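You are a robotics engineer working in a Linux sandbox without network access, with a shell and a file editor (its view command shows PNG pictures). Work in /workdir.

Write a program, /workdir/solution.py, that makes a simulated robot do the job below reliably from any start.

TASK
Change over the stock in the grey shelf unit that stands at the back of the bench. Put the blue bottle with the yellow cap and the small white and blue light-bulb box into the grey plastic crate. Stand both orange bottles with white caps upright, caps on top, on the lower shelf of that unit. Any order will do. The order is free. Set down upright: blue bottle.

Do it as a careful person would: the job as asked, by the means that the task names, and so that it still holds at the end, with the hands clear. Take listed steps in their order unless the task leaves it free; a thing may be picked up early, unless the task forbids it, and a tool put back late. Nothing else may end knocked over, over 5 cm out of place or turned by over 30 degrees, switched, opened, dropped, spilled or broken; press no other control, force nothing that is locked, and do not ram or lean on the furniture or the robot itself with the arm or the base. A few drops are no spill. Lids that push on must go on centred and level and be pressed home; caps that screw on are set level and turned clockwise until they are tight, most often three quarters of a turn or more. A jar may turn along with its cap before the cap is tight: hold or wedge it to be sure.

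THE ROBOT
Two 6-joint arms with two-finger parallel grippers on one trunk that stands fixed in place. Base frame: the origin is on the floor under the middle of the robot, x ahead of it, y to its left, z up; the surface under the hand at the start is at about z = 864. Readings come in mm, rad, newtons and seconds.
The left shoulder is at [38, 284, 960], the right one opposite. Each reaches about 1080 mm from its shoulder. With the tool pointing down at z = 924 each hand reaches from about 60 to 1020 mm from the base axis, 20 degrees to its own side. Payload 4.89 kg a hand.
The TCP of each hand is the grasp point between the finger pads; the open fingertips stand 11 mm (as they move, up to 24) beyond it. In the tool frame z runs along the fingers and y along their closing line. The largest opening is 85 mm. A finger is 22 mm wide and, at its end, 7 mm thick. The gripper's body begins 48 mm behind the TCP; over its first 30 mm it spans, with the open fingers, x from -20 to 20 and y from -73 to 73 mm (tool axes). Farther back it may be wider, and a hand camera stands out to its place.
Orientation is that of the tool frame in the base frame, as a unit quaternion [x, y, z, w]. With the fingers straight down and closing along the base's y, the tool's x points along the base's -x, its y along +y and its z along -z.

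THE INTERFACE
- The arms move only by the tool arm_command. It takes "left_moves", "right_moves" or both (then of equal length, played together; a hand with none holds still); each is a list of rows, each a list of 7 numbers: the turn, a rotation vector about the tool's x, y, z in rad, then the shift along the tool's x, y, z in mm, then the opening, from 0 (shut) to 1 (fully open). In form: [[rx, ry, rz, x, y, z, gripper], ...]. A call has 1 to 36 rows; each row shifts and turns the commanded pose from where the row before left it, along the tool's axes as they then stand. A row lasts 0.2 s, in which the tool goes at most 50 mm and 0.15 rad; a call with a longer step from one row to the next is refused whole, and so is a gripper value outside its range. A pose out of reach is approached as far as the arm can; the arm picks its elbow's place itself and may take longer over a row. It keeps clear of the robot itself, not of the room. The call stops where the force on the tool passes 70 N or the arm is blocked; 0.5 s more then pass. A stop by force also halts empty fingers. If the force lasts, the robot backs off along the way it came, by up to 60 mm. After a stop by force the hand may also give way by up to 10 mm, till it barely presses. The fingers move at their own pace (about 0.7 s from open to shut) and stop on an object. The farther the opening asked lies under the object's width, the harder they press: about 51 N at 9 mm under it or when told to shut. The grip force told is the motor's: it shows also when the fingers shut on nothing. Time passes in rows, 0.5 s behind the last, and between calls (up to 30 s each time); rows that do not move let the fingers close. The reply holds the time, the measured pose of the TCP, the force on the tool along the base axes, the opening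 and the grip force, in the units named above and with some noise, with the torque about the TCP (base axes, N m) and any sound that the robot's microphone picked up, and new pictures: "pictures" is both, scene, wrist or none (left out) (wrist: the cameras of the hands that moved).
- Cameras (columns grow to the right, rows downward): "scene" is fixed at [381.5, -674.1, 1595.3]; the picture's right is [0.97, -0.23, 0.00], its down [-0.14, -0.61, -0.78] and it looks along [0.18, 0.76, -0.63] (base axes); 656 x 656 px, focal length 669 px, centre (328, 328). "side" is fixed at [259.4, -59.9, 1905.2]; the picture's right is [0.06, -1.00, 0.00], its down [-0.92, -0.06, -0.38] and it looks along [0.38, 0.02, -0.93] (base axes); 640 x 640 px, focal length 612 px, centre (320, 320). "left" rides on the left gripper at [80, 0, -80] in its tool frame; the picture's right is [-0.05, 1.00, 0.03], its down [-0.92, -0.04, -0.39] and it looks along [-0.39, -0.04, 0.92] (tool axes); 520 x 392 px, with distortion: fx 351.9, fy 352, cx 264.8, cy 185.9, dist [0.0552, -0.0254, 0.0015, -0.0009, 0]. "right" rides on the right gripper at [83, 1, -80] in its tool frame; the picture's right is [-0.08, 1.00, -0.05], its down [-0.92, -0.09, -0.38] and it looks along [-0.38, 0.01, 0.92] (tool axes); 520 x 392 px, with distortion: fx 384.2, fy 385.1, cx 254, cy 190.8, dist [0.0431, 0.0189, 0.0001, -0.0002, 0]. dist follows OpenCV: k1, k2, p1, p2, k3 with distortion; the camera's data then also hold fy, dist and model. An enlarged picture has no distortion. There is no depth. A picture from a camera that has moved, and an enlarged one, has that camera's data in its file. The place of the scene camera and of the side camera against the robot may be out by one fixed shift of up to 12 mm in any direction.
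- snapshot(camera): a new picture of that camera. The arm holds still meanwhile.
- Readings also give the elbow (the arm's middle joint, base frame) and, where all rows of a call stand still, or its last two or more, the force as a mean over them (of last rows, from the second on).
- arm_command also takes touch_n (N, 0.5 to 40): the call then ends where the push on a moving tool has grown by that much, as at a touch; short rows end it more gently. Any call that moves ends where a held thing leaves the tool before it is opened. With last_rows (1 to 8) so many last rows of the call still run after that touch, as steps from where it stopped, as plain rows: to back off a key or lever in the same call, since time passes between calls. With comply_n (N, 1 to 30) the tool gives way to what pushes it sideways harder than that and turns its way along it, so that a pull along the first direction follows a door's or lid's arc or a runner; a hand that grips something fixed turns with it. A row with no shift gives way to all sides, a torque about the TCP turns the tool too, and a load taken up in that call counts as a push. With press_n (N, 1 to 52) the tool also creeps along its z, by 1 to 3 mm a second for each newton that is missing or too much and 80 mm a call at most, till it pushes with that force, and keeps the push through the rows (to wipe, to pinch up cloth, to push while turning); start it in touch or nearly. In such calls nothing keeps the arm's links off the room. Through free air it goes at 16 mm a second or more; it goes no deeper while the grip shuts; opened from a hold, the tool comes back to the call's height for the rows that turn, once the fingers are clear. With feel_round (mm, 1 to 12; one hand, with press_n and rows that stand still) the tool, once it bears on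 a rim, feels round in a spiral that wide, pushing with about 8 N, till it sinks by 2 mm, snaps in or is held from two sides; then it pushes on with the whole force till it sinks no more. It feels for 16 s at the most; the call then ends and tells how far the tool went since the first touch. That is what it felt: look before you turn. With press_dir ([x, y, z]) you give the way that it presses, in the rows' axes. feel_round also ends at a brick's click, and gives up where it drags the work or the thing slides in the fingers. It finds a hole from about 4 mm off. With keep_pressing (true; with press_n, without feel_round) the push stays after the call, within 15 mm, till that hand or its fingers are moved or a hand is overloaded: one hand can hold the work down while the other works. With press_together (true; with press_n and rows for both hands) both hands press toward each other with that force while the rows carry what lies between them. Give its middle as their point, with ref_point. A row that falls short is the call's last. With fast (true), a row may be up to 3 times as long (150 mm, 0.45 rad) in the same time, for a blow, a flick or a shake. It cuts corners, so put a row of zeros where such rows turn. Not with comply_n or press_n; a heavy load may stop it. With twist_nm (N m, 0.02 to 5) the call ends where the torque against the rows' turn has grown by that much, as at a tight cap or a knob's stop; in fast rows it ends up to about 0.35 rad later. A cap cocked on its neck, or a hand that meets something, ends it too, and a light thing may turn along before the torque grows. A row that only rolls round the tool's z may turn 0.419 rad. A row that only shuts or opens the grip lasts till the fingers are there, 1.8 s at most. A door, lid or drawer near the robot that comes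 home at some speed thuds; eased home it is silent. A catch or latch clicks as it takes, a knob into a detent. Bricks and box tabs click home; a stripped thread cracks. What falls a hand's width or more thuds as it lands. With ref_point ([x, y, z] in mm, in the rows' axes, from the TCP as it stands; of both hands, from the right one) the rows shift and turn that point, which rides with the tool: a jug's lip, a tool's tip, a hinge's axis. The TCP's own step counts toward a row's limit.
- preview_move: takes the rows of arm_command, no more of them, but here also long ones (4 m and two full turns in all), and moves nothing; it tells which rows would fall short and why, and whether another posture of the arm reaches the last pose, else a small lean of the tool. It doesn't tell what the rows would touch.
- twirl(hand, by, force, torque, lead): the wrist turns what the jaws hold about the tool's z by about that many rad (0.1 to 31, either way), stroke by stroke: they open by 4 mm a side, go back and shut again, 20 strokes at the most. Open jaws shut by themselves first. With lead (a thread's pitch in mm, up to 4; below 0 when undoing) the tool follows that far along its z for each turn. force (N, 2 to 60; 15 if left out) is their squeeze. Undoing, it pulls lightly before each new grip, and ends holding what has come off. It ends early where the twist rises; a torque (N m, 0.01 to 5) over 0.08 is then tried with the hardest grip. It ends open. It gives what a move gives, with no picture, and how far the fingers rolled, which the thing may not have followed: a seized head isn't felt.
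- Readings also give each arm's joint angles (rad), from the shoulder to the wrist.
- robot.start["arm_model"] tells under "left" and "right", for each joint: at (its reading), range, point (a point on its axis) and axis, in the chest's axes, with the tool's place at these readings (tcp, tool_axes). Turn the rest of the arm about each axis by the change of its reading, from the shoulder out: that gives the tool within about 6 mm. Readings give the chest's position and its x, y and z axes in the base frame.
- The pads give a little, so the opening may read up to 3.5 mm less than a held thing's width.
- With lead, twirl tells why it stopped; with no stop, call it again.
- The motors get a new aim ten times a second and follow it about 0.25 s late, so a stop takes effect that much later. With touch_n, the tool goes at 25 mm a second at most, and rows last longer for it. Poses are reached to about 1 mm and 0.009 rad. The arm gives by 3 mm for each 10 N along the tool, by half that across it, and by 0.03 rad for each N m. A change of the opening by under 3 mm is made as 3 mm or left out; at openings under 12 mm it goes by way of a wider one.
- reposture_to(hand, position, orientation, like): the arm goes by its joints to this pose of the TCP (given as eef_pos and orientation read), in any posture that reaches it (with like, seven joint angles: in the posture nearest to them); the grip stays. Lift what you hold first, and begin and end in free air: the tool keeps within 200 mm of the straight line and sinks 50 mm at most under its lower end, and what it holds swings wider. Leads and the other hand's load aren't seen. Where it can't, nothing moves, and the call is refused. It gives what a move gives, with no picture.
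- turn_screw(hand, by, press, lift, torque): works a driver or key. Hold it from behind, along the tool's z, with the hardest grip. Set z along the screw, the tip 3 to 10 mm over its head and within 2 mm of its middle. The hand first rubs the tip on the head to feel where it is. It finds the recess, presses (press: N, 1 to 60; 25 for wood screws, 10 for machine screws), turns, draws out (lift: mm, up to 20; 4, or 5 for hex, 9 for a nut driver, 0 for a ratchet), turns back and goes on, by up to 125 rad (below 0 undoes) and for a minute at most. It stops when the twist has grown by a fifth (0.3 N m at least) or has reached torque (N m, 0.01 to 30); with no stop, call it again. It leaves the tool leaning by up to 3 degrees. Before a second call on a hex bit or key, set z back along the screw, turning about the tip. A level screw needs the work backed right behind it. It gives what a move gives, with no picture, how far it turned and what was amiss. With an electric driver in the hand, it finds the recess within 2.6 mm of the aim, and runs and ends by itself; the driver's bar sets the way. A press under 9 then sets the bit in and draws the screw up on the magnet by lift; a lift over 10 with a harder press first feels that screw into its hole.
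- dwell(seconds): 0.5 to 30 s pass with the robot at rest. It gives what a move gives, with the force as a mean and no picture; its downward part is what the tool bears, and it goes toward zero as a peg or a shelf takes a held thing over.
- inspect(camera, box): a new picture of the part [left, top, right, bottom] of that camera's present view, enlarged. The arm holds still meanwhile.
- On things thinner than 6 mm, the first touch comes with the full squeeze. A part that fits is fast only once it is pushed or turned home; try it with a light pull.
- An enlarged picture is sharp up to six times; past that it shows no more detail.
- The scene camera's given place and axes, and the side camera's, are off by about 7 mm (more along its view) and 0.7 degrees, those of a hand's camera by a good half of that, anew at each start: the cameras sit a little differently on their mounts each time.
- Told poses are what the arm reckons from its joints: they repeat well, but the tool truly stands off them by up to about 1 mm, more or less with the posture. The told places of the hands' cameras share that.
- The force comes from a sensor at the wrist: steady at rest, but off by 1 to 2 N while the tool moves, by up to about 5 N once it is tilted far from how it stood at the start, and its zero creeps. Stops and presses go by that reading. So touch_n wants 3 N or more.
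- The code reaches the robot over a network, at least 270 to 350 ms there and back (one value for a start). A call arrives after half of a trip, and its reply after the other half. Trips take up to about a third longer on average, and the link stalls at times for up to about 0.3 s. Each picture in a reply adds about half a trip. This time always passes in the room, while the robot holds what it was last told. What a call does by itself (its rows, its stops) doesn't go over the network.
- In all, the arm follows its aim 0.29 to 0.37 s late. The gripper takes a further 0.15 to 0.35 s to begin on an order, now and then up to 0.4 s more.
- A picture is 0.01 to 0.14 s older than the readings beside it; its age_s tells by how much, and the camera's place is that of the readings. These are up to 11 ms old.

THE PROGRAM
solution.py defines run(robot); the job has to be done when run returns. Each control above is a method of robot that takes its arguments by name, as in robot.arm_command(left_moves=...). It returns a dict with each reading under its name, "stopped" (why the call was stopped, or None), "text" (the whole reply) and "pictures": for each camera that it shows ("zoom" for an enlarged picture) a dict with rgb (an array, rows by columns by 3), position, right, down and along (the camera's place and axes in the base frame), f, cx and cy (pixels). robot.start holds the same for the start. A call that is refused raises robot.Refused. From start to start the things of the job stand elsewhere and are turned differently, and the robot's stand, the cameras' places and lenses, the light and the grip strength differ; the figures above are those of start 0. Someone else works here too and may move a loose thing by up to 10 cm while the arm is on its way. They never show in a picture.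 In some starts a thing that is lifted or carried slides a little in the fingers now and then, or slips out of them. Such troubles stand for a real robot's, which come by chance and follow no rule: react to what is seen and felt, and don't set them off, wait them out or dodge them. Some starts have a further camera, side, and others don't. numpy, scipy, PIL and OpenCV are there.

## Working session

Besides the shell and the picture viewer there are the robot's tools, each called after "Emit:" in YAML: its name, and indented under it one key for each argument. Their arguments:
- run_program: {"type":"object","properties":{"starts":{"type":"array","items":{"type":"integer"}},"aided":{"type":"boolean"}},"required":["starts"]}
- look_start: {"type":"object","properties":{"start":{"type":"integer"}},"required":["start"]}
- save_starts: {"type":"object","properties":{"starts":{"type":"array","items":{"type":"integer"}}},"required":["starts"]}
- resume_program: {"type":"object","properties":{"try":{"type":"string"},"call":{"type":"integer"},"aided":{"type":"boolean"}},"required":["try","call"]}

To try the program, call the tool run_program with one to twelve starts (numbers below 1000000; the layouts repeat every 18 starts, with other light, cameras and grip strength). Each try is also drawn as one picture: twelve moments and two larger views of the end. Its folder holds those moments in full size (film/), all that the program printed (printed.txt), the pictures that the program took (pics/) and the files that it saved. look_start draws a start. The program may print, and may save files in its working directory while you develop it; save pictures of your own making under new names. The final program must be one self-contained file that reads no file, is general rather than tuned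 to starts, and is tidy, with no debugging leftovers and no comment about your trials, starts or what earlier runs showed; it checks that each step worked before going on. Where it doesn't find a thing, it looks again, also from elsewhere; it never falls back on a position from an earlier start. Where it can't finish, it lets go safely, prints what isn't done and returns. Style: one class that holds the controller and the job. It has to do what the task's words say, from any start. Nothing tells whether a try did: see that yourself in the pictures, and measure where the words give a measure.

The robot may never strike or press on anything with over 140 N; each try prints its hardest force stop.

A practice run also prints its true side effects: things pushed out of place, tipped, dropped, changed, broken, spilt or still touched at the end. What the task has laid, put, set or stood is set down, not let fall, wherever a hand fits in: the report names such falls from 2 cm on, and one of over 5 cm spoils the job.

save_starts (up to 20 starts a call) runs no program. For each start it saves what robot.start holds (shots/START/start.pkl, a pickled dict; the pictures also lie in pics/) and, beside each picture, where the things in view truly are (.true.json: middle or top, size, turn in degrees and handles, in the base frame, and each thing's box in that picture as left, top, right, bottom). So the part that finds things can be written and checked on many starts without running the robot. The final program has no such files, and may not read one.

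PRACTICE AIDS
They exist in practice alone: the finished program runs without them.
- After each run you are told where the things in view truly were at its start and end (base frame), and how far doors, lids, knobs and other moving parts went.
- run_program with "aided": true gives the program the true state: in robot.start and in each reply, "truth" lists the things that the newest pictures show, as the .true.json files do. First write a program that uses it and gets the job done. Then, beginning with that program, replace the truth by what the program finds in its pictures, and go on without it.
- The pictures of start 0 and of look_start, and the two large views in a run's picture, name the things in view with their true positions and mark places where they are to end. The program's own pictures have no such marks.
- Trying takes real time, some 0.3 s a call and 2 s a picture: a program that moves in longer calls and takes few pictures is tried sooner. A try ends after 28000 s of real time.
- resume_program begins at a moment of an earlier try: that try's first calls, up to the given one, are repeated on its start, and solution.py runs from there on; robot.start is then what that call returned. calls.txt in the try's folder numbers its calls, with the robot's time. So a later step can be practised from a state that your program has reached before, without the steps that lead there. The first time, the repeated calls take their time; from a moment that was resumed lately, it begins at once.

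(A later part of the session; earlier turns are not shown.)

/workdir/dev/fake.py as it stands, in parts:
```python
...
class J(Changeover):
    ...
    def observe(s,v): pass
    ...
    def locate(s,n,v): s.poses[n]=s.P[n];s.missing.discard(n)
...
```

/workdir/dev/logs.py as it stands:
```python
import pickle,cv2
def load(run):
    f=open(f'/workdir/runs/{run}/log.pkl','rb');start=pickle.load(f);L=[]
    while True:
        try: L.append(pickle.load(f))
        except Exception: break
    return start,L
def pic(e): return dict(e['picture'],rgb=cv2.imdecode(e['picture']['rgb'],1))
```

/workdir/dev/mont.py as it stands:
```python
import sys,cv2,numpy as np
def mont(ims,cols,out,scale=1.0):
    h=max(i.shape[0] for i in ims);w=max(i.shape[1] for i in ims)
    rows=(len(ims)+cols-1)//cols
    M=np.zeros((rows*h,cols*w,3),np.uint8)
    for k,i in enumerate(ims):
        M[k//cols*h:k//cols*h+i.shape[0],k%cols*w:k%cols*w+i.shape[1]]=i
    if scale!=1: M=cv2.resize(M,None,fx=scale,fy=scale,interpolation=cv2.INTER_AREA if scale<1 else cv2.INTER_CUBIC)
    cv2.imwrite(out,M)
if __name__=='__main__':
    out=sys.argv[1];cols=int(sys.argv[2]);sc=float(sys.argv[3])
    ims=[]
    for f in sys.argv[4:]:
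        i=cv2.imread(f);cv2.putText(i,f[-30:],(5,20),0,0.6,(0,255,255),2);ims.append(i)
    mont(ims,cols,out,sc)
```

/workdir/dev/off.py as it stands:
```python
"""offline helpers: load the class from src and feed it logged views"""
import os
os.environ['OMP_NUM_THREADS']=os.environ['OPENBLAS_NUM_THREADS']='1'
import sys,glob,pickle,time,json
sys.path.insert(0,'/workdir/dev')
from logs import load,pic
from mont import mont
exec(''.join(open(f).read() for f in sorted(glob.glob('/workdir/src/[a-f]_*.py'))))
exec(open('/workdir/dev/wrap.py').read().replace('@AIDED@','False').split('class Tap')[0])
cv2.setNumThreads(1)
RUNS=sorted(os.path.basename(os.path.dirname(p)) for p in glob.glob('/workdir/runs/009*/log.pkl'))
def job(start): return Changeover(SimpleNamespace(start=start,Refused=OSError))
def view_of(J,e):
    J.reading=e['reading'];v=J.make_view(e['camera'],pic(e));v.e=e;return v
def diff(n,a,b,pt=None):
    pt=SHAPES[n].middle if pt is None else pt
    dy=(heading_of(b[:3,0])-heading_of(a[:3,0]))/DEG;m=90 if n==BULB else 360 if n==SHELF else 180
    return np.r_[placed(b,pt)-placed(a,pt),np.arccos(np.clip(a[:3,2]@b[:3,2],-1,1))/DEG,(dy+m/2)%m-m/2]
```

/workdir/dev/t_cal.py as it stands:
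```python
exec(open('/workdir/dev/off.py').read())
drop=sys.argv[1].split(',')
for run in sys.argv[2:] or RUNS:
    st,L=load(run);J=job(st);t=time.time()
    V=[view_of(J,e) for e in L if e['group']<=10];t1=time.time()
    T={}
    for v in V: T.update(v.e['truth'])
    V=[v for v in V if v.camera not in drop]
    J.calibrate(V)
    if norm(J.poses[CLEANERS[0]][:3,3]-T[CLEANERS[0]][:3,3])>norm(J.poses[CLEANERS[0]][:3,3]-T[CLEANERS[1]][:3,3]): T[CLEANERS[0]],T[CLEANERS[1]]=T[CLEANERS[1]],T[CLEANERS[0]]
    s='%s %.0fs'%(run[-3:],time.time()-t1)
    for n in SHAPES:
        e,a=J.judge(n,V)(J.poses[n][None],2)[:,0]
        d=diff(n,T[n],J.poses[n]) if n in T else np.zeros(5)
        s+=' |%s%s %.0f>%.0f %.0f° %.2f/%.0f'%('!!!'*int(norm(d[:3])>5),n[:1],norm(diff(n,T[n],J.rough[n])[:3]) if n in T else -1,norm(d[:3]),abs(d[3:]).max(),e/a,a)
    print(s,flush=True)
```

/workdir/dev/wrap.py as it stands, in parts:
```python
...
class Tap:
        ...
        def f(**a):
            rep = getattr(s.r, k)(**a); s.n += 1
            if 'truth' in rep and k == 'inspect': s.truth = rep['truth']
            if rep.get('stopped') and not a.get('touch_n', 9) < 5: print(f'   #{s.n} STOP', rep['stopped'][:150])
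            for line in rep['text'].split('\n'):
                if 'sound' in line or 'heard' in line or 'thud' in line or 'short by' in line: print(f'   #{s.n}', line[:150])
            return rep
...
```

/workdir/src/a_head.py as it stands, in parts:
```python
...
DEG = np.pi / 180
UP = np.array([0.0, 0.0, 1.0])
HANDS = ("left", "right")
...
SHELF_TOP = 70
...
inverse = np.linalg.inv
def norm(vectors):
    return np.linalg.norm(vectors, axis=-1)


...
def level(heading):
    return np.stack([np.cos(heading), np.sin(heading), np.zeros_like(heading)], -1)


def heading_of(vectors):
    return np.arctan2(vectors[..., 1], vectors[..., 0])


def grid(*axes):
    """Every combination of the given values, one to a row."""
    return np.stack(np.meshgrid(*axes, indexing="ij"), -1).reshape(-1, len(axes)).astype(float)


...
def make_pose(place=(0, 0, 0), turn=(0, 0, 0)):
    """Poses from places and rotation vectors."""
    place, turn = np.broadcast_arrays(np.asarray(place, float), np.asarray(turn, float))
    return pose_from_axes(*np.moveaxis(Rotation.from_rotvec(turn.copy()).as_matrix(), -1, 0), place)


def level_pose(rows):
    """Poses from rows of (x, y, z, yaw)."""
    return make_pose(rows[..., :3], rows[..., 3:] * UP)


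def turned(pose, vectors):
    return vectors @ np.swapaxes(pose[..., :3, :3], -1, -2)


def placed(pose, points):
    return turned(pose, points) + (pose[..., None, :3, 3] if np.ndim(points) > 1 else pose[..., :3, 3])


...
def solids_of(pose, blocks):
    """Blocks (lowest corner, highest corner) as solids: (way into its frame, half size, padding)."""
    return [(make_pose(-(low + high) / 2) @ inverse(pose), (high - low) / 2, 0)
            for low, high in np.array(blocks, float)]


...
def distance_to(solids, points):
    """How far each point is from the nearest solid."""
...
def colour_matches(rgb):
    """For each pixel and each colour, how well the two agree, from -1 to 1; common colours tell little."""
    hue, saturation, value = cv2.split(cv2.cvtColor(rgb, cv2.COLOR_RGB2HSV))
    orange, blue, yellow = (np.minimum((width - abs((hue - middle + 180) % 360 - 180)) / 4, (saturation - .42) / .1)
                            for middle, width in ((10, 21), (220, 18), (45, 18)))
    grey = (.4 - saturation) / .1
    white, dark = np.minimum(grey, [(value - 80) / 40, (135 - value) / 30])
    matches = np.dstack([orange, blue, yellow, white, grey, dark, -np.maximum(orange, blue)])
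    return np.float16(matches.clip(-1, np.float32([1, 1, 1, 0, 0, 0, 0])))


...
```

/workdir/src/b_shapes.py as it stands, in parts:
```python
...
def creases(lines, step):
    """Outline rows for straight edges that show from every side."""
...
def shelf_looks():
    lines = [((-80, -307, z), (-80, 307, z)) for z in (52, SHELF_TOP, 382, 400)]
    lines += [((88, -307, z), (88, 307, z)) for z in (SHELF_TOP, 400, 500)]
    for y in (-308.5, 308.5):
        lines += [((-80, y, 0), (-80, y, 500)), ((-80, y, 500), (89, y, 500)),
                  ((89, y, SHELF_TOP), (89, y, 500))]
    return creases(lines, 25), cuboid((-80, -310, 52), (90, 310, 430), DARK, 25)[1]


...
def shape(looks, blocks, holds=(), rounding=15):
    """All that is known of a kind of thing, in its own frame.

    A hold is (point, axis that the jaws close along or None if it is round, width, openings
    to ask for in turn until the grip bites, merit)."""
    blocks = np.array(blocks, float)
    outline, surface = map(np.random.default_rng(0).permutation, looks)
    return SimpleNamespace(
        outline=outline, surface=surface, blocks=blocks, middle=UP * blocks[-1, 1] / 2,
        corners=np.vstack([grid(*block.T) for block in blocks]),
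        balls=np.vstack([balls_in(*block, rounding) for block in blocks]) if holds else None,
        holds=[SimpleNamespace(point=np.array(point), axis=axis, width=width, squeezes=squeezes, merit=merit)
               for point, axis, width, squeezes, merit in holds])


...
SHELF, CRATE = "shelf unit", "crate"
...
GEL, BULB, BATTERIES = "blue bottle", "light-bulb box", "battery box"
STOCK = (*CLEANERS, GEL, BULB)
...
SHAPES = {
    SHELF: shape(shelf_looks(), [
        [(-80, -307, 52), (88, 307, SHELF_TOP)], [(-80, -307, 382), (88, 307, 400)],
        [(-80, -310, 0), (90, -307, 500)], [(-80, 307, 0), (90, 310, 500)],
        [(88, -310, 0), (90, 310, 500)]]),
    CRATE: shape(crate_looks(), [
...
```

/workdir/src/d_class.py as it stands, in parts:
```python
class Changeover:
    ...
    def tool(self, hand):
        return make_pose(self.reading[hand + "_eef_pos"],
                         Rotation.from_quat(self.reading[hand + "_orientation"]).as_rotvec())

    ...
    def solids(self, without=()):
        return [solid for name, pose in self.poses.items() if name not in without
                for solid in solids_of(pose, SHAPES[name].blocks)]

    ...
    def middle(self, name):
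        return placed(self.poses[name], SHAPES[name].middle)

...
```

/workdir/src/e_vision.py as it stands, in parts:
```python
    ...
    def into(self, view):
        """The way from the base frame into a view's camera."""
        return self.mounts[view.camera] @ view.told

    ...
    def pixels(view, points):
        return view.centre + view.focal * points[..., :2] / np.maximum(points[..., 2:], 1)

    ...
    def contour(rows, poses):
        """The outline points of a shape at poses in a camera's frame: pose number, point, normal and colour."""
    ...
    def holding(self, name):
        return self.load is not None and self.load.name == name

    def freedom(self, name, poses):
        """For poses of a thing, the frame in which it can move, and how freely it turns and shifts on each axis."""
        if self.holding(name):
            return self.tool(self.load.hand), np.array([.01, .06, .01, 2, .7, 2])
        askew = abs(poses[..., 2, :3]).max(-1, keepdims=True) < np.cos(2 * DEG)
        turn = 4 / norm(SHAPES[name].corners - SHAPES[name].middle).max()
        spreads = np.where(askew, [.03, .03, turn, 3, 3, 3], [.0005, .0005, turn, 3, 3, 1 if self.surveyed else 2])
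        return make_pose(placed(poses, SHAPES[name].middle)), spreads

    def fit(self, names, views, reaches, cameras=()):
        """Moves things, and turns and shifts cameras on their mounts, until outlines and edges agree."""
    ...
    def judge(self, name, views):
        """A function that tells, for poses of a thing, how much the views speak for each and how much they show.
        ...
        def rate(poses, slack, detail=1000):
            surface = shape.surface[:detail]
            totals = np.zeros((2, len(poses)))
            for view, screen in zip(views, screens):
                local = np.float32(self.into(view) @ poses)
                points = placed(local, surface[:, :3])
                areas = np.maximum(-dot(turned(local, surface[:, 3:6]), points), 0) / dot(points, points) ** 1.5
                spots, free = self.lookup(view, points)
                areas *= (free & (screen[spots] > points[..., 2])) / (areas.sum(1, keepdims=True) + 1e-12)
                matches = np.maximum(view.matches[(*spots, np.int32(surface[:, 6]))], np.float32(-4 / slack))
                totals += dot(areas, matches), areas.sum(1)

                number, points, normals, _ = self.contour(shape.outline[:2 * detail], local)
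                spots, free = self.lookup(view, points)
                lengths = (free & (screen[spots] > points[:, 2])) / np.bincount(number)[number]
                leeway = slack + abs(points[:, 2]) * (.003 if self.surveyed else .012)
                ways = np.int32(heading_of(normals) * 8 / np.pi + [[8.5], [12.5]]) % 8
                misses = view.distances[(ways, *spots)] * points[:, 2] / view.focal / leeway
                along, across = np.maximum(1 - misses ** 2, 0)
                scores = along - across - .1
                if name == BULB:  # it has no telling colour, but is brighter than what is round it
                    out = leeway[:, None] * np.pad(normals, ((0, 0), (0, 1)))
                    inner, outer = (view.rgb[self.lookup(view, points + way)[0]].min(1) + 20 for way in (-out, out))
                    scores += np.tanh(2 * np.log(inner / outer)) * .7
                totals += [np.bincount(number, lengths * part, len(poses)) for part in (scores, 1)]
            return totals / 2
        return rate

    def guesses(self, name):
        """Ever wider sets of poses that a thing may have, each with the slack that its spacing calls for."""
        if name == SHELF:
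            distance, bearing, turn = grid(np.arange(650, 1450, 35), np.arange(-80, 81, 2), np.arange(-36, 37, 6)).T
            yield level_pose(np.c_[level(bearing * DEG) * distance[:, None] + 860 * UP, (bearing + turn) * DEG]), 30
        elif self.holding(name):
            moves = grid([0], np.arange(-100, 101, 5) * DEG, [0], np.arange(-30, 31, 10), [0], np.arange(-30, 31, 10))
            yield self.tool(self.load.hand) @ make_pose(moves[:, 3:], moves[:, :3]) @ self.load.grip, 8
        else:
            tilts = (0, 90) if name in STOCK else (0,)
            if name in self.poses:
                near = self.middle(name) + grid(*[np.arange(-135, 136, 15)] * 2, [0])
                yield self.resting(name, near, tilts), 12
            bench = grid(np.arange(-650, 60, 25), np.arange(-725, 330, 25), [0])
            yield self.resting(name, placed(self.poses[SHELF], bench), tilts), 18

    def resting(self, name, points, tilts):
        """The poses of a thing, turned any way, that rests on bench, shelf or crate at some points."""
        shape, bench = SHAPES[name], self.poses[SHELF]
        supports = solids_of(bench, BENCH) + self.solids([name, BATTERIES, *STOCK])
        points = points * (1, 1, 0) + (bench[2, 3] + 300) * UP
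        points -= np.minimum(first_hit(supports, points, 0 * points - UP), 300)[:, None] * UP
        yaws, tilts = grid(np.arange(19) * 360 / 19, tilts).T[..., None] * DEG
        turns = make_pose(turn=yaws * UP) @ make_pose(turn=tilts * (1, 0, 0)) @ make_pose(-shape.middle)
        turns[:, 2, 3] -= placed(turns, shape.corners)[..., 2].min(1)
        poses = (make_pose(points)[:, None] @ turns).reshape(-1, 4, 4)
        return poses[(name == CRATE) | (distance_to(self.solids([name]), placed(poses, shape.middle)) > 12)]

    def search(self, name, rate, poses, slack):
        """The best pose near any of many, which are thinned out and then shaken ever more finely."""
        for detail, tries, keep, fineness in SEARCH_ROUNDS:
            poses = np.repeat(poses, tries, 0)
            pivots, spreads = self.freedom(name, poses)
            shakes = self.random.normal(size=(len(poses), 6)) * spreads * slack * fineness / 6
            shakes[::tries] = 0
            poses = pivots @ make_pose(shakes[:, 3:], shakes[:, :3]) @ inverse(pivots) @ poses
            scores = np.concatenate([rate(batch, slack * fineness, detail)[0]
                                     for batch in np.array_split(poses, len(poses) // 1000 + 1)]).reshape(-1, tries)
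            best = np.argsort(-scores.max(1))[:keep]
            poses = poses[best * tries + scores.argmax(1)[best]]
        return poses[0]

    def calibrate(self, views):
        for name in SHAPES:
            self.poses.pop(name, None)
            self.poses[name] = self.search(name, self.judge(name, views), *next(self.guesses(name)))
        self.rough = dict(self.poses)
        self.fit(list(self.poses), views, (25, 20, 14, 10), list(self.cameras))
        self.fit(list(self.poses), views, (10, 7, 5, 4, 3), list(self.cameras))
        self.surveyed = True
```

```bash
cd /workdir && python3 - <<'EOF'
p='/workdir/src/e_vision.py';s=open(p).read()
s=s.replace('''            best = np.argsort(-scores.max(1))[:keep]
            poses = poses[best * tries + scores.argmax(1)[best]]
''','''            order = np.argsort(-scores.max(1))
            poses = poses[order * tries + scores.argmax(1)[order]]
            cells = placed(poses, SHAPES[name].spine[::2]).reshape(len(poses), -1) // 40
            poses = poses[np.sort(np.unique(cells, axis=0, return_index=True)[1])[:keep]]
''')
s=s.replace('''        poses = (make_pose(points)[:, None] @ turns).reshape(-1, 4, 4)
        return poses[(name == CRATE) | (distance_to(self.solids([name]), placed(poses, shape.middle)) > 12)]
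''','''        return (make_pose(points)[:, None] @ turns).reshape(-1, 4, 4)
''')
s=s.replace('''            return totals / 2
''','''            if name not in (SHELF, CRATE):
                totals[0] -= 100 * (distance_to(others, placed(poses, shape.spine)).min(1) < 3)
            return totals / 2
''').replace('scores += np.tanh(2 * np.log(inner / outer)) * .7','scores += np.clip(2 * np.log(inner / outer) - .2, -.5, .4)')
open(p,'w').write(s)
p='/workdir/src/a_head.py';s=open(p).read()
s=s.replace('(value - 80) / 40','(value - 60) / 30')
open(p,'w').write(s)
p='/workdir/src/b_shapes.py';s=open(p).read()
s=s.replace("middle=UP * blocks[-1, 1] / 2,\n","middle=UP * blocks[-1, 1] / 2,\n        spine=np.outer((.2, .5, .8), UP * blocks[-1, 1]),\n")
a=s.index('    lines = [((-80, -307');b=s.index('    return creases(lines, 25)')
s=s[:a]+'''    lines = [((-80, -307, z), (-80, 307, z)) for z in (50.5, 68, 381, 400)]
    lines += [((88, -307, z), (88, 307, z)) for z in (69, 400, 500)]
    for y in (-308.5, 308.5):
        lines += [((-80, y, 0), (-80, y, 500)), ((-80, y, 500), (90, y, 500)),
                  ((90, y, SHELF_TOP), (90, y, 500))]
'''+s[b:]
s=s.replace('[(-80, -307, 52), (88, 307, SHELF_TOP)], [(-80, -307, 382)','[(-80, -307, 50), (88, 307, SHELF_TOP)], [(-80, -307, 381)')
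open(p,'w').write(s)
EOF
python3 dev/t_cal.py none > /tmp/a.txt & python3 dev/t_cal.py side > /tmp/b.txt; wait; cat /tmp/a.txt | grep '!!!' ; cat /tmp/b.txt
```

```text
102 40s |s 9>3 0° 0.27/7 |c 7>2 0° 0.65/5 |f 3>2 1° 0.44/9 |s 8>3 0° 0.46/6 |!!!b 9>6 43° 0.26/7 |l 7>3 1° 0.61/10 |b 8>3 0° 0.81/6
106 41s |s 4>3 0° 0.23/6 |c 9>2 0° 0.67/4 |f 3>2 0° 0.44/8 |s 5>1 1° 0.40/7 |b 2>2 4° 0.50/8 |!!!l 303>320 90° 0.02/10 |b -1>0 0° 0.77/6
113 40s |!!!s 23>18 0° 0.19/6 |c 7>1 0° 0.74/5 |f 5>0 0° 0.47/9 |s 13>2 2° 0.44/6 |b 4>1 1° 0.59/5 |l 2>1 0° 0.54/8 |b 14>3 1° 0.73/7
114 39s |s 4>1 0° 0.25/7 |c 3>2 0° 0.72/5 |f 8>1 1° 0.44/10 |s 3>0 0° 0.46/9 |!!!b 19>9 34° 0.29/6 |l 4>1 1° 0.54/9 |b 13>1 0° 0.76/6
100 34s |s 8>1 0° 0.27/5 |c 3>2 0° 0.70/4 |f 4>1 1° 0.48/7 |s 4>1 0° 0.48/7 |b 8>1 0° 0.57/6 |l 6>1 1° 0.53/7 |b 5>3 0° 0.76/4
101 34s |s 14>1 0° 0.24/5 |c 5>1 0° 0.67/4 |f 2>1 0° 0.49/7 |s 3>1 1° 0.43/6 |b 6>1 1° 0.54/7 |l 6>0 1° 0.55/8 |b 4>3 0° 0.82/3
102 34s |s 5>3 0° 0.26/6 |c 6>2 0° 0.63/4 |f 4>2 0° 0.45/7 |s 5>3 0° 0.45/5 |b 12>3 82° 0.23/6 |l 5>3 1° 0.61/8 |b 10>3 0° 0.82/4
103 35s |s 4>2 0° 0.19/4 |c 3>1 1° 0.67/4 |f 4>1 0° 0.43/6 |s 5>0 1° 0.48/7 |b 4>1 0° 0.56/7 |l 4>1 0° 0.58/6 |b 10>3 1° 0.75/5
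104 34s |s 6>2 0° 0.31/4 |c 5>1 0° 0.66/4 |f 3>1 1° 0.41/7 |s 7>2 0° 0.40/6 |b 5>1 1° 0.57/6 |l 8>1 1° 0.48/6 |b 7>1 1° 0.81/7
106 34s |s 4>3 0° 0.22/4 |c 6>2 0° 0.67/3 |f 1>2 0° 0.44/6 |s 8>1 0° 0.41/6 |b 3>2 0° 0.49/6 |!!!l 302>318 90° 0.01/9 |b -1>0 0° 0.78/5
109 35s |s 8>2 0° 0.24/4 |c 9>1 0° 0.68/3 |f 5>1 0° 0.41/8 |s 8>0 0° 0.45/6 |b 10>2 0° 0.60/5 |l 8>2 1° 0.56/6 |b 9>3 0° 0.78/7
110 34s |s 6>1 0° 0.26/5 |c 5>2 0° 0.67/4 |f 6>1 1° 0.47/6 |s 11>3 0° 0.47/8 |b 11>1 11° 0.46/6 |l 7>1 1° 0.47/7 |b 4>2 0° 0.78/7
111 34s |s 17>2 0° 0.24/5 |c 7>1 0° 0.63/4 |f 5>1 0° 0.47/7 |s 18>2 44° 0.05/6 |b 2>1 5° 0.55/6 |l 7>1 0° 0.50/6 |b -1>0 0° 0.78/7
113 34s |!!!s 19>19 1° 0.21/4 |c 8>1 0° 0.72/4 |f 4>0 0° 0.46/7 |s 10>1 1° 0.47/4 |b 3>1 1° 0.59/4 |l 9>1 0° 0.54/6 |b 21>3 1° 0.72/5
114 35s |s 4>2 0° 0.23/5 |c 1>2 0° 0.69/4 |f 4>1 1° 0.43/8 |s 1>0 0° 0.45/7 |b 11>2 19° 0.32/5 |l 5>1 1° 0.53/7 |b 5>1 0° 0.71/4
116 34s |s 3>2 0° 0.29/5 |c 3>2 0° 0.70/3 |f 5>1 0° 0.43/7 |s 6>1 0° 0.46/6 |b 5>2 0° 0.55/5 |l 4>1 1° 0.56/6 |b 11>3 0° 0.84/5
```

```bash
cd /workdir && python3 - <<'EOF'
p='/workdir/src/e_vision.py';s=open(p).read()
s=s.replace('''        turn = 4 / norm(SHAPES[name].corners - SHAPES[name].middle).max()
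        spreads = np.where(askew, [.03, .03, turn, 3, 3, 3], [.0005, .0005, turn, 3, 3, 1 if self.surveyed else 2])
''','''        spreads = np.where(askew, [.03, .03, 4, 3, 3, 3], [.0005, .0005, 4, 3, 3, 1 if self.surveyed else 2])
        spreads[..., 2] /= norm(turned(poses, SHAPES[name].corners - SHAPES[name].middle)[..., :2]).max(-1)
''')
s=s.replace('''            cells = placed(poses, SHAPES[name].spine[::2]).reshape(len(poses), -1) // 40
''','''            cells = np.c_[placed(poses, SHAPES[name].spine[::2]).reshape(-1, 6) // 40,
                          heading_of(poses[:, :3, 0]) % np.pi // (np.pi / 4)]
''')
open(p,'w').write(s)
EOF
cat > /tmp/r.py <<'EOF'
exec(open('/workdir/dev/off.py').read())
C=pickle.load(open('/workdir/dev/cal.pkl','rb'))
run='009_start106';n=BULB
st,L=load(run);J=job(st);T=C[run][1]
V=[view_of(J,e) for e in L if e['group']<=10 and e['camera']!='side'];s=run
J.poses={k:p for k,p in T.items() if k!=n}
rate=J.judge(n,V);G,slack=next(J.guesses(n))
def r2(P,sl,d):
    r=rate(P,sl,d);near=norm(P[:,:3,3]-T[n][:3,3])<30
    if d>24 or near.any(): print(d,len(P),near.sum(),'%.2f %.2f'%(r[0][near].max(initial=-9),r[0].max()),(r[0]>r[0][near].max(initial=9)).sum())
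    return r
p=J.search(n,r2,G,slack)
for v in V: print(v.camera,*[(J.judge(n,[v])(np.array([T[n],p]),sl).T*100).round().astype(int).tolist() for sl in (18,4)])
EOF
python3 /tmp/r.py
```

```text
24 987 2 -0.07 0.40 0
24 987 1 0.29 0.78 0
24 987 1 -0.01 0.06 0
24 987 39 1.32 1.32 0
24 987 40 1.00 1.00 0
70 750 9 1.16 1.80 0
70 750 2 -0.19 0.56 0
70 750 1 -0.14 0.33 0
70 750 0 -9.00 0.24 0
70 800 56 1.23 1.80 0
70 800 4 0.78 1.25 0
70 800 7 0.70 1.05 0
70 800 1 -0.44 0.58 0
70 800 3 0.05 1.21 0
150 600 39 1.42 1.84 0
150 600 12 0.96 1.33 0
300 600 24 1.53 1.80 0
1000 240 32 1.66 1.74 0
1000 200 40 1.72 1.72 0
1000 180 60 1.74 1.74 0
scene [[3, 41], [2, 42]] [[-1, 41], [-1, 42]]
right [[14, 56], [15, 56]] [[26, 56], [27, 56]]
left [[19, 82], [19, 82]] [[23, 82], [30, 82]]
left [[0, 0], [0, 0]] [[0, 0], [0, 0]]
left [[13, 30], [13, 32]] [[15, 30], [16, 32]]
left [[0, 0], [0, 0]] [[0, 0], [0, 0]]
left [[29, 100], [28, 100]] [[39, 100], [43, 100]]
right [[2, 2], [6, 6]] [[3, 2], [7, 6]]
right [[5, 21], [6, 23]] [[10, 21], [12, 23]]
right [[0, 0], [0, 0]] [[0, 0], [0, 0]]
right [[32, 100], [33, 100]] [[42, 100], [44, 100]]
scene [[2, 39], [2, 40]] [[-4, 39], [-1, 40]]
```

```bash
cd /workdir && python3 - <<'EOF'
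p='/workdir/src/e_vision.py';s=open(p).read()
s=s.replace('.reshape(-1, 6) // 40,','.reshape(-1, 6) // (1.5 * slack),')
a=s.index('    def guesses(self');b=s.index('    def resting(')
s=s[:a]+'''    def guesses(self, name):
        """Ever wider sets of poses that a thing may have, each with the slack that its spacing calls for."""
        if name == SHELF:
            if name in self.poses:
                shifts = np.arange(-45, 46, 15)
                yield self.poses[name] @ level_pose(grid(shifts, shifts, shifts / 2, shifts / 600)), 7
            distance, bearing, turn = grid(np.arange(650, 1450, 35), np.arange(-80, 81, 2), np.arange(-36, 37, 6)).T
            yield level_pose(np.c_[level(bearing * DEG) * distance[:, None] + 860 * UP, (bearing + turn) * DEG]), 30
        elif self.holding(name):
            moves = grid([0], np.arange(-100, 101, 5) * DEG, [0], np.arange(-30, 31, 10), [0], np.arange(-30, 31, 10))
            yield self.tool(self.load.hand) @ make_pose(moves[:, 3:], moves[:, :3]) @ self.load.grip, 8
        else:
            tilts = (0, 90) if name in STOCK else (0,)
            if name in self.poses:
                near = self.middle(name) + grid(*[np.arange(-135, 136, 15)] * 2, [0])
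                yield self.resting(name, near, tilts), 10
            if name in (GEL, BULB):
                shelf = grid(np.arange(-60, 61, 15), np.arange(-285, 286, 15), [0])
                yield self.resting(name, placed(self.poses[SHELF], shelf), tilts), 10
            bench = grid(np.arange(-650, 60, 25), np.arange(-725, 330, 25), [0])
            yield self.resting(name, placed(self.poses[SHELF], bench), tilts), 16

'''+s[b:]
a=s.index('    def calibrate')
s=s[:a]+'''    def locate(self, name, views, doubt=False):
        """Refits a thing where it was; where that fits badly, or in doubt, it is sought farther and farther away."""
        rate = self.judge(name, views)
        fair = .13 if name == SHELF else .24

        def finding(pose, bonus=0):
            self.poses[name] = pose
            self.fit([name], views, (8, 5, 3) if self.surveyed else ())
            evidence, shown = rate(self.poses[name][None], 3)[:, 0]
            return SimpleNamespace(pose=self.poses.pop(name), evidence=evidence + bonus, quality=evidence / (shown + .05))

        before = self.poses.get(name)
        if before is not None and rate(before[None], 3)[1, 0] < .2:
            return
        findings = [] if before is None else [finding(before, bonus=.08)]
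        if before is not None:
            self.poses[name] = before
        if doubt or not findings or findings[0].quality < 1.4 * fair:
            for poses, slack in self.guesses(name):
                findings.append(finding(self.search(name, rate, poses, slack)))
                if max(findings, key=lambda found: found.evidence).quality > fair:
                    break
        best = max(findings, key=lambda found: found.evidence)
        self.trace = findings
        if best.quality > fair:
            self.poses[name] = best.pose
            self.missing.discard(name)
        elif before is not None:
            self.poses[name] = before
            self.missing.add(name)

    def calibrate(self, views):
        """Finds everything and how the cameras sit; then, with the cameras known, once more."""
        for reaches in ((25, 20, 14, 10, 7, 5), (7, 5, 4, 3)):
            for name in SHAPES:
                self.locate(name, views, doubt=True)
            self.rough = dict(self.poses)
            self.fit([name for name in SHAPES if name not in self.missing], views, reaches, list(self.cameras))
            self.surveyed = True
'''
open(p,'w').write(s)
EOF
sed -i 's/^    J.calibrate(V)/    J.locate(SHELF,[v for v in V if v.e["group"]==1]);J.calibrate(V)/; s/norm(d\[:3\])>5)/norm(d[:3])>5 or abs(d[3:]).max()>4)/' dev/t_cal.py
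python3 dev/t_cal.py none > /tmp/a.txt & python3 dev/t_cal.py side > /tmp/b.txt; wait; cat /tmp/a.txt | grep '!!!' ; cat /tmp/b.txt
```

```text
Still running in the background as job /tmp/bash_jobs.1000/95d4bed3a401 (pid 3488).
```

```bash
cat /tmp/bash_jobs.1000/95d4bed3a401/std*
```

```text
100 49s |s 1>1 0° 0.27/5 |c 2>2 0° 0.70/4 |f 1>1 1° 0.49/7 |s 1>1 0° 0.48/7 |b 2>2 1° 0.57/6 |l 1>1 1° 0.52/7 |b 3>3 0° 0.75/4
101 50s |s 1>1 0° 0.24/5 |c 2>1 0° 0.67/4 |f 1>1 0° 0.49/7 |s 2>1 0° 0.42/6 |b 1>1 1° 0.55/7 |l 0>0 1° 0.55/8 |b 3>3 0° 0.83/3
102 46s |s 3>3 0° 0.26/6 |c 2>2 0° 0.62/4 |f 2>2 0° 0.44/7 |s 3>3 0° 0.45/5 |b 4>4 3° 0.49/6 |l 3>3 1° 0.61/8 |b 3>3 0° 0.82/4
103 48s |s 1>1 0° 0.20/4 |c 1>1 1° 0.67/4 |f 1>0 1° 0.48/7 |s 1>1 0° 0.43/6 |b 1>1 1° 0.55/7 |l 2>1 0° 0.58/6 |b 3>3 2° 0.75/5
104 49s |s 2>1 1° 0.31/4 |c 1>1 0° 0.66/4 |f 1>1 1° 0.41/7 |s 3>3 0° 0.40/6 |b 1>1 1° 0.59/6 |l 1>1 1° 0.48/6 |b 1>1 1° 0.81/7
106 47s |s 2>2 0° 0.23/4 |c 2>2 0° 0.67/3 |f 1>2 0° 0.44/6 |s 1>1 1° 0.41/6 |b 1>2 1° 0.50/6 |l 2>2 0° 0.48/5 |b -1>0 0° 0.77/5
109 48s |s 2>1 0° 0.24/4 |c 1>1 0° 0.67/3 |f 1>1 0° 0.42/8 |s 1>0 0° 0.45/6 |b 2>1 1° 0.60/5 |l 1>1 1° 0.56/6 |b 3>3 0° 0.77/7
110 47s |s 1>1 0° 0.26/5 |c 2>2 0° 0.67/4 |f 1>1 1° 0.48/6 |s 3>3 0° 0.47/8 |b 2>1 1° 0.49/5 |l 1>1 1° 0.48/7 |b 2>2 0° 0.78/7
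111 46s |s 2>2 0° 0.25/5 |c 1>1 0° 0.63/4 |f 1>1 1° 0.45/6 |s 1>1 0° 0.48/7 |b 2>1 1° 0.55/6 |l 1>1 0° 0.51/6 |b -1>0 0° 0.78/7
113 47s |s 2>2 0° 0.31/4 |c 1>2 0° 0.72/4 |f 0>0 0° 0.46/7 |s 2>3 2° 0.48/4 |b 2>2 1° 0.58/4 |l 1>2 0° 0.54/6 |b 1>1 1° 0.72/5
114 47s |s 1>1 0° 0.24/5 |c 1>2 0° 0.69/4 |f 1>1 1° 0.43/8 |s 0>0 0° 0.45/7 |b 2>2 1° 0.49/5 |l 1>1 1° 0.53/7 |b 1>1 0° 0.72/4
116 46s |s 2>2 0° 0.29/5 |c 2>2 0° 0.70/3 |f 1>1 1° 0.43/7 |s 1>1 0° 0.46/6 |b 2>2 1° 0.55/5 |l 1>1 1° 0.56/6 |b 3>3 0° 0.85/5
```

```bash
cd /workdir && python3 - <<'EOF'
p='/workdir/src/e_vision.py';s=open(p).read()
s=s.replace('''    def calibrate''','''    def observe(self, views):
        """Brings the poses of all loose things up to date, and with them how the load sits in the hand."""
        for name in sorted([*STOCK, BATTERIES, CRATE], key=self.holding, reverse=True):
            self.locate(name, views)
        if self.load:
            self.load.grip = inverse(self.tool(self.load.hand)) @ self.poses[self.load.name]

    def calibrate''').replace("if before is not None and rate(before[None], 3)[1, 0] < .2:","if name not in self.missing and rate(before[None], 3)[1, 0] < .2:")
open(p,'w').write(s)
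EOF
cat > dev/calib_truth.py <<'EOF'
exec(open('/workdir/dev/off.py').read())
out={}
for run in RUNS+['006_start8']:
    st,L=load(run);J=job(st);t=time.time()
    V=[view_of(J,e) for e in L if not e['surveyed']];t1=time.time()
    T={}
    for v in V: T.update(v.e['truth'])
    J.poses=dict(T)
    if BATTERIES not in T: J.locate(BATTERIES,V)
    J.fit(list(J.poses),V,(20,14,10,7,5,4,3),list(J.cameras))
    print(run,' | '.join('%s %s'%(n[:3],' '.join('%.1f'%x for x in diff(n,T[n],J.poses[n])[[2]])) for n in SHAPES if n in T))
    out[run]=(J.mounts,J.poses)
pickle.dump(out,open('/workdir/dev/cal.pkl','wb'))
EOF
python3 dev/calib_truth.py
cat > dev/t_obs.py <<'EOF'
exec(open('/workdir/dev/off.py').read())
import itertools
C=pickle.load(open('/workdir/dev/cal.pkl','rb'))
drop=sys.argv[1].split(',');stats=[]
class X(Changeover):
    def locate(s,n,views,**k):
        s.trace=[];super().locate(n,views,**k);s.traces[n]=s.trace
for run in sys.argv[2:] or RUNS:
    st,L=load(run);J=X(SimpleNamespace(start=st));J.traces={};t=time.time()
    J.mounts,J.poses=C[run];J.missing=set();J.surveyed=True;lastgrip=None
    for g,E in itertools.groupby([e for e in L if e['surveyed']],lambda e:e['group']):
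        E=list(E);T={}
        for e in E: T.update(e['truth'])
        e=E[0];J.reading=e['reading'];ld=e['load']
        if J.load and not (ld and ld['name']==J.load.name):
            J.poses[J.load.name]=e['poses'][J.load.name]@inverse(lastgrip)@J.load.grip;J.load=None
        if ld and not J.load: J.load=SimpleNamespace(**ld)
        if ld:
            J.poses[ld['name']]=J.tool(ld['hand'])@J.load.grip
            lastgrip=inverse(J.tool(ld['hand']))@T.get(ld['name'],e['poses'][ld['name']])
        V=[view_of(J,e) for e in E if e['camera'] not in drop]
        pickle.dump((J.poses,J.load,J.missing),open(f'/tmp/st/{run}_{g}_{drop[0]}.pkl','wb'))
        J.observe(V)
        for n in T:
            if n==SHELF: continue
            held=J.holding(n);tr=J.traces[n];d=diff(n,T[n],J.poses[n])
            near=V[0].camera in HANDS and distance_to(solids_of(T[n],SHAPES[n].blocks),J.tool(V[0].camera)[:3,3])<8
            if n==BULB and (held or near): d[3:]=0
            stats.append((run,g,n,held,near,d,[(f.evidence,f.quality) for f in tr]))
            if norm(d[:3])>5.5 or d[3]>3 or abs(d[4])>6 or n in J.missing:
                print(run[-3:],'g%d'%g,n[:7],'HELD'*held,'near'*int(near),'MISSING'*(n in J.missing),d,['%.2f q%.2f'%(f.evidence,f.quality) for f in tr],flush=True)
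pickle.dump(stats,open(f'/tmp/stats_{drop[0]}.pkl','wb'))
print('searches',sum(len(s[6])>1 for s in stats),'of',len(stats),'time',time.time()-t)
EOF
mkdir -p /tmp/st; python3 dev/t_obs.py none > /tmp/a.txt & python3 dev/t_obs.py side > /tmp/b.txt; wait; wc -l /tmp/a.txt /tmp/b.txt; head -70 /tmp/a.txt
```

```text
009_start100 she 0.6 | cra 1.5 | fir 0.9 | sec 0.3 | blu 0.7 | lig -0.1 | bat -2.2
009_start101 she -0.2 | cra 0.8 | fir 0.3 | sec 0.5 | blu -0.2 | lig 0.2 | bat -2.3
009_start102 she 1.5 | cra 1.2 | fir -0.5 | sec -0.3 | blu 1.2 | lig -0.1 | bat -0.7
009_start103 she -0.1 | cra 0.6 | fir 0.6 | sec 0.2 | blu 0.8 | lig 1.1 | bat -2.5
009_start104 she -0.3 | cra 0.8 | fir 0.3 | sec 2.0 | blu 0.5 | lig 0.2 | bat -1.1
009_start106 she 0.6 | cra 0.8 | fir 0.3 | sec 0.5 | blu 1.0 | lig -0.2
009_start109 she -1.1 | cra -0.2 | fir -0.2 | sec 0.7 | blu -1.0 | lig -0.5 | bat -2.2
009_start110 she -0.2 | cra 1.0 | fir 0.5 | sec 1.7 | blu 0.8 | lig 0.5 | bat -1.8
009_start111 she -1.1 | cra 1.1 | fir 1.1 | sec 0.3 | blu 0.3 | lig -0.1
009_start113 she 0.6 | cra 1.2 | fir 1.9 | sec 0.5 | blu 1.5 | lig 1.3 | bat 0.2
009_start114 she 0.8 | cra 1.3 | fir 0.9 | sec -0.1 | blu 0.9 | lig 0.1 | bat -1.1
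009_start116 she 0.4 | cra 1.2 | fir 0.7 | sec 1.0 | blu 1.3 | lig -0.0 | bat -0.4
006_start8 she -0.2 | cra 1.0 | fir 0.4 | sec 1.0 | blu 1.0 | lig -0.8 | bat -1.4
  148 /tmp/a.txt
  233 /tmp/b.txt
  381 total
100 g14 second   near MISSING [ 0.1 -0.9  0.6  0.   0. ] ['0.18 q0.20', '0.07 q0.11', '0.15 q0.30']
100 g25 light-b HELD near MISSING [-1.4  0.3  1.2  0.   0. ] ['0.25 q0.11', '0.32 q0.18']
100 g26 light-b    [ 0.3  0.4 -1.1  0.5 -6.6] ['0.81 q0.29', '0.65 q0.25']
100 g27 light-b    [ 0.1 -0.5 -1.4  0.5 -6.7] ['0.92 q0.41']
100 g28 light-b    [ 0.6 -0.2 -1.6  0.4 -6.5] ['0.64 q0.51']
100 g29 light-b    [ 0.  -0.5 -1.9  0.4 -6.7] ['0.90 q0.40']
100 g30 light-b    [ 0.  -0.5 -1.9  0.4 -6.7] []
100 g31 light-b    [ 0.  -0.5 -2.   0.4 -6.7] ['0.92 q0.41']
100 g32 light-b    [ 0.7 -0.1 -2.2  0.4 -6.5] ['0.63 q0.52']
100 g33 light-b    [-0.  -0.5 -2.3  0.4 -6.5] ['0.92 q0.41']
100 g34 light-b    [-0.  -0.5 -2.3  0.4 -6.7] ['0.95 q0.43']
100 g35 light-b    [ 0.  -0.5 -2.3  0.4 -6.7] ['0.89 q0.39']
100 g36 light-b    [ 0.  -0.5 -2.3  0.4 -6.7] []
100 g37 light-b    [ 0.  -0.5 -2.3  0.4 -6.7] []
100 g38 light-b    [ 0.  -0.5 -2.3  0.4 -6.7] []
100 g39 light-b    [ 0.1 -2.3 -2.2  0.4 -6. ] ['0.26 q0.29', '0.18 q0.27']
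100 g40 light-b    [ 0.1 -0.6 -2.2  0.4 -6.5] ['0.78 q0.49']
100 g41 light-b    [-0.  -0.5 -2.3  0.4 -6.6] ['0.92 q0.42']
100 g43 light-b    [ 0.  -0.5 -2.4  0.4 -6.7] ['0.95 q0.42']
101 g30 second   near MISSING [-0.4 -0.4  0.2  0.4 -0.4] ['0.20 q0.22', '0.12 q0.30', '0.07 q0.19']
101 g32 second  HELD near  [-2.5 -2.8 -0.4  2.1  9.9] ['-0.05 q-0.09', '0.54 q0.37']
101 g33 second  HELD near  [-2.7 -2.3  0.6  2.1 10.7] ['0.60 q0.36']
101 g34 second  HELD near  [-2.1 -1.2  0.4  1.6 10.6] ['0.59 q0.35']
101 g35 second  HELD near  [-3.  -0.7  0.7  1.2 11.9] ['0.63 q0.36']
101 g36 second  HELD near  [-2.3 -0.4 -0.5  1.4 11.4] ['0.58 q0.29', '0.57 q0.34']
101 g39 battery    [ 0.  -2.8 -4.8  0.  -2. ] ['0.94 q0.82']
101 g40 battery    [ 0.2 -2.8 -5.   0.  -1.9] ['0.94 q0.82']
101 g41 light-b  near MISSING [-0.2 -0.1  0.6  0.   0. ] ['0.27 q0.21', '0.18 q0.21', '0.25 q0.27', '0.23 q0.24']
101 g41 battery    [ 0.2 -2.8 -5.   0.  -1.9] []
101 g42 battery    [-0.2 -3.1 -5.1  0.  -1.9] ['0.94 q0.82']
101 g43 battery    [ 0.1 -3.  -5.3  0.  -1.9] ['0.93 q0.81']
101 g44 light-b HELD near MISSING [-0.3 -0.7 -0.2  0.   0. ] ['0.63 q0.23', '0.60 q0.26']
101 g44 battery    [ 0.2 -3.  -5.4  0.  -1.9] ['0.93 q0.81']
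101 g45 battery    [ 0.3 -3.1 -5.5  0.  -1.5] ['1.18 q0.77']
101 g46 battery    [ 0.  -3.2 -5.6  0.  -1.9] ['0.94 q0.82']
101 g47 battery    [ 0.2 -3.3 -5.8  0.  -2. ] ['0.94 q0.81']
101 g48 battery    [ 0.2 -3.3 -5.8  0.  -2. ] []
101 g49 battery    [ 0.1 -3.4 -5.9  0.  -2. ] ['0.94 q0.82']
101 g50 battery    [ 0.2 -3.4 -6.1  0.  -1.9] ['0.93 q0.81']
101 g51 battery    [ 0.2 -3.4 -6.2  0.  -1.9] ['0.94 q0.82']
101 g52 battery    [ 0.2 -3.5 -6.4  0.  -1.8] ['0.94 q0.82']
101 g53 battery    [ 0.1 -3.6 -6.5  0.  -1.8] ['0.94 q0.82']
102 g14 second   near MISSING [ 2.2  0.8  0.8  0.3 -0.3] ['0.18 q0.19', '0.12 q0.28', '0.13 q0.28']
102 g15 second  HELD near  [-5.8 -0.4 -0.8  5.   2.7] ['0.19 q0.14', '0.36 q0.43']
102 g16 second  HELD near  [ 0.8 -0.5  1.4  1.   6. ] ['0.36 q0.31', '0.37 q0.38']
102 g17 second  HELD near  [ 0.4 -1.3  2.2  0.6  6.8] ['0.54 q0.47']
103 g18 first o    [-1.3 -0.2  1.1  0.9 -7.3] ['1.08 q0.51']
103 g22 second   near MISSING [-0.4 -0.3  1.3  0.   0. ] ['0.20 q0.20', '0.09 q0.15', '0.15 q0.28']
103 g24 second  HELD near  [-5.5 -1.8  1.   3.2 13.3] ['0.52 q0.33', '0.51 q0.38']
103 g25 second  HELD near  [-2.2 -1.2  1.5  0.9 12.7] ['0.38 q0.28', '0.32 q0.29']
103 g29 light-b    [ 0.9  0.1  0.1  0.1 -7.2] ['-0.12 q-0.10', '0.93 q0.55']
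103 g30 light-b    [ 0.3  0.4  0.2  0.1 -6.8] ['1.25 q0.60']
103 g31 light-b    [ 0.1  0.1 -0.1  0.1 -7.1] ['1.63 q0.61']
103 g32 light-b    [-0.1 -0.1 -0.1  0.1 -6.4] ['1.34 q0.58']
103 g33 light-b    [-0.3 -1.5  0.1  0.1 -9.6] ['0.23 q0.52']
103 g34 light-b    [-0.   0.  -0.2  0.1 -6.5] ['1.17 q0.60']
103 g35 light-b    [ 0.3  0.3 -0.7  0.1 -6.9] ['1.53 q0.59']
103 g36 light-b    [ 0.3  0.4  0.2  0.1 -7.2] ['1.66 q0.59']
103 g37 light-b    [ 0.1  0.1  0.7  0.1 -6.4] ['1.86 q0.60']
103 g38 light-b    [ 0.3  0.4  0.7  0.1 -6.8] ['1.25 q0.60']
103 g39 light-b    [-0.   0.1  0.2  0.1 -6.5] ['1.55 q0.61']
103 g40 light-b    [ 0.1  0.   0.2  0.1 -6.9] ['1.23 q0.60']
104 g16 second  HELD near  [ 0.9  0.5  3.1  1.8 11. ] ['0.70 q0.37']
104 g17 second  HELD near  [-1.4 -0.   1.5  2.1 10.3] ['0.64 q0.37']
104 g22 light-b    [ 2.5 -6.3 -3.3  0.1 -4.6] ['0.67 q0.35']
104 g24 light-b  near  [  4.3 -26.6 -23.5   0.    0. ] ['0.35 q0.28', '0.48 q0.46']
104 g25 light-b HELD near  [  3.3  -1.4 -14.    0.    0. ] ['0.24 q0.17', '0.32 q0.36']
104 g26 light-b HELD near MISSING [  1.6  -1.7 -14.5   0.    0. ] ['0.22 q0.13', '0.18 q0.15']
104 g26 crate    [1.2 9.9 1.7 0.  0.3] ['0.42 q0.53']
104 g27 light-b HELD near MISSING [  2.4  -2.8 -13.4   0.    0. ] ['0.26 q0.18', '0.21 q0.18']
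```

```bash
cd /workdir && cat >> dev/off.py <<'EOF'
def draw(J,v,n,poses,size=400,crop=True):
    im=np.uint8(255*(v.rgb[...,::-1].clip(0,255)/255)**.8);im[np.isfinite(v.robot),2]=np.maximum(im[np.isfinite(v.robot),2],110)
    im[v.distances.min(0)==0]=(255,255,0)
    h,w=v.robot.shape
    if v.camera in HANDS or not crop: x0,y0,s=0,0,size/w;H=int(size*h/w)
    else:
        c=placed(J.into(v)@poses[0],SHAPES[n].middle);r=(SHAPES[n].middle[2]+50)*v.focal/c[2]*(2 if n==CRATE else 1);x0,y0=J.pixels(v,c)-(r*4/3,r);s=size/r*3/8;H=size*3//4
    im=cv2.warpAffine(im,np.array([[s,0,-x0*s],[0,s,-y0*s]]),(size,H))
    for P,col in zip(poses,((0,255,0),(255,0,255),(0,0,255))):
        _,p,_,_=J.contour(SHAPES[n].outline,(J.into(v)@P)[None])
        for q in (J.pixels(v,p[p[:,2]>10])-(x0,y0))*s: cv2.circle(im,tuple(int(a) for a in (q*16).clip(-9999,99999)),28,col,-1,cv2.LINE_AA,4)
    return im
EOF
cat > dev/see.py <<'EOF'
exec(open('/workdir/dev/off.py').read())
C=pickle.load(open('/workdir/dev/cal.pkl','rb'));ims=[]
drop=sys.argv[1]
for a in sys.argv[2:]:
    r,g,n=a.split(':');g=int(g);run=[x for x in C if x.endswith('start'+r)][-1];n=[k for k in SHAPES if k.startswith(n)][0]
    st,L=load(run);J=job(st);J.mounts=C[run][0];J.surveyed=True
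    J.poses,J.load,J.missing=pickle.load(open(f'/tmp/st/{run}_{g}_{drop}.pkl','rb'))
    E=[e for e in L if e['group']==g];T={}
    for e in E: T.update(e['truth'])
    V=[view_of(J,e) for e in E if e['camera']!=drop];old=J.poses[n];J.locate(n,V)
    for v in V:
        im=draw(J,v,n,[T[n],J.poses[n]]);R=J.judge(n,[v])(np.array([T[n],J.poses[n],old]),3)
        if R[1].max()<.05: continue
        cv2.putText(im,a+' '+' '.join('%.2f/%.1f'%tuple(x) for x in R.T),(3,14),0,.48,(0,255,255),1,cv2.LINE_AA);ims.append(im)
mont(ims,4,'/workdir/pics/see.png')
EOF
python3 dev/see.py none 100:14:sec 100:25:li 101:35:sec 104:24:li 103:31:li 101:41:li; python3 - <<'EOF'
import sys;sys.path.insert(0,'/workdir/dev')
from logs import *
st,L=load('009_start103')
for g in (28,31,33,35):
  for e in L:
    if e['group']==g:
        T=e['raw'];T=T['things'] if isinstance(T,dict) else T
        print([t for t in T if 'bulb' in t['name']]);break
EOF
```

```text
[{'name': 'boxed bulb', 'centre': [967.0, 13.0, 987.0], 'size': [60.0, 60.0, 115.0], 'yaw': 79.0, 'tilt': 0, 'foot_top_z': [930.0, 1045.0]}]
[{'name': 'boxed bulb', 'centre': [973.0, 71.0, 987.0], 'corners': [[1009.0, 90.0, 931.0], [954.0, 108.0, 968.0], [937.0, 53.0, 968.0], [992.0, 35.0, 1007.0]], 'top_z': 1044.0}]
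[{'name': 'boxed bulb', 'centre': [973.0, 71.0, 987.0], 'corners': [[1009.0, 90.0, 931.0], [954.0, 108.0, 968.0], [937.0, 53.0, 968.0], [992.0, 35.0, 1007.0]], 'top_z': 1044.0}]
[{'name': 'boxed bulb', 'centre': [973.0, 71.0, 987.0], 'corners': [[1009.0, 90.0, 931.0], [954.0, 108.0, 968.0], [937.0, 53.0, 968.0], [992.0, 35.0, 1007.0]], 'top_z': 1044.0}]
```

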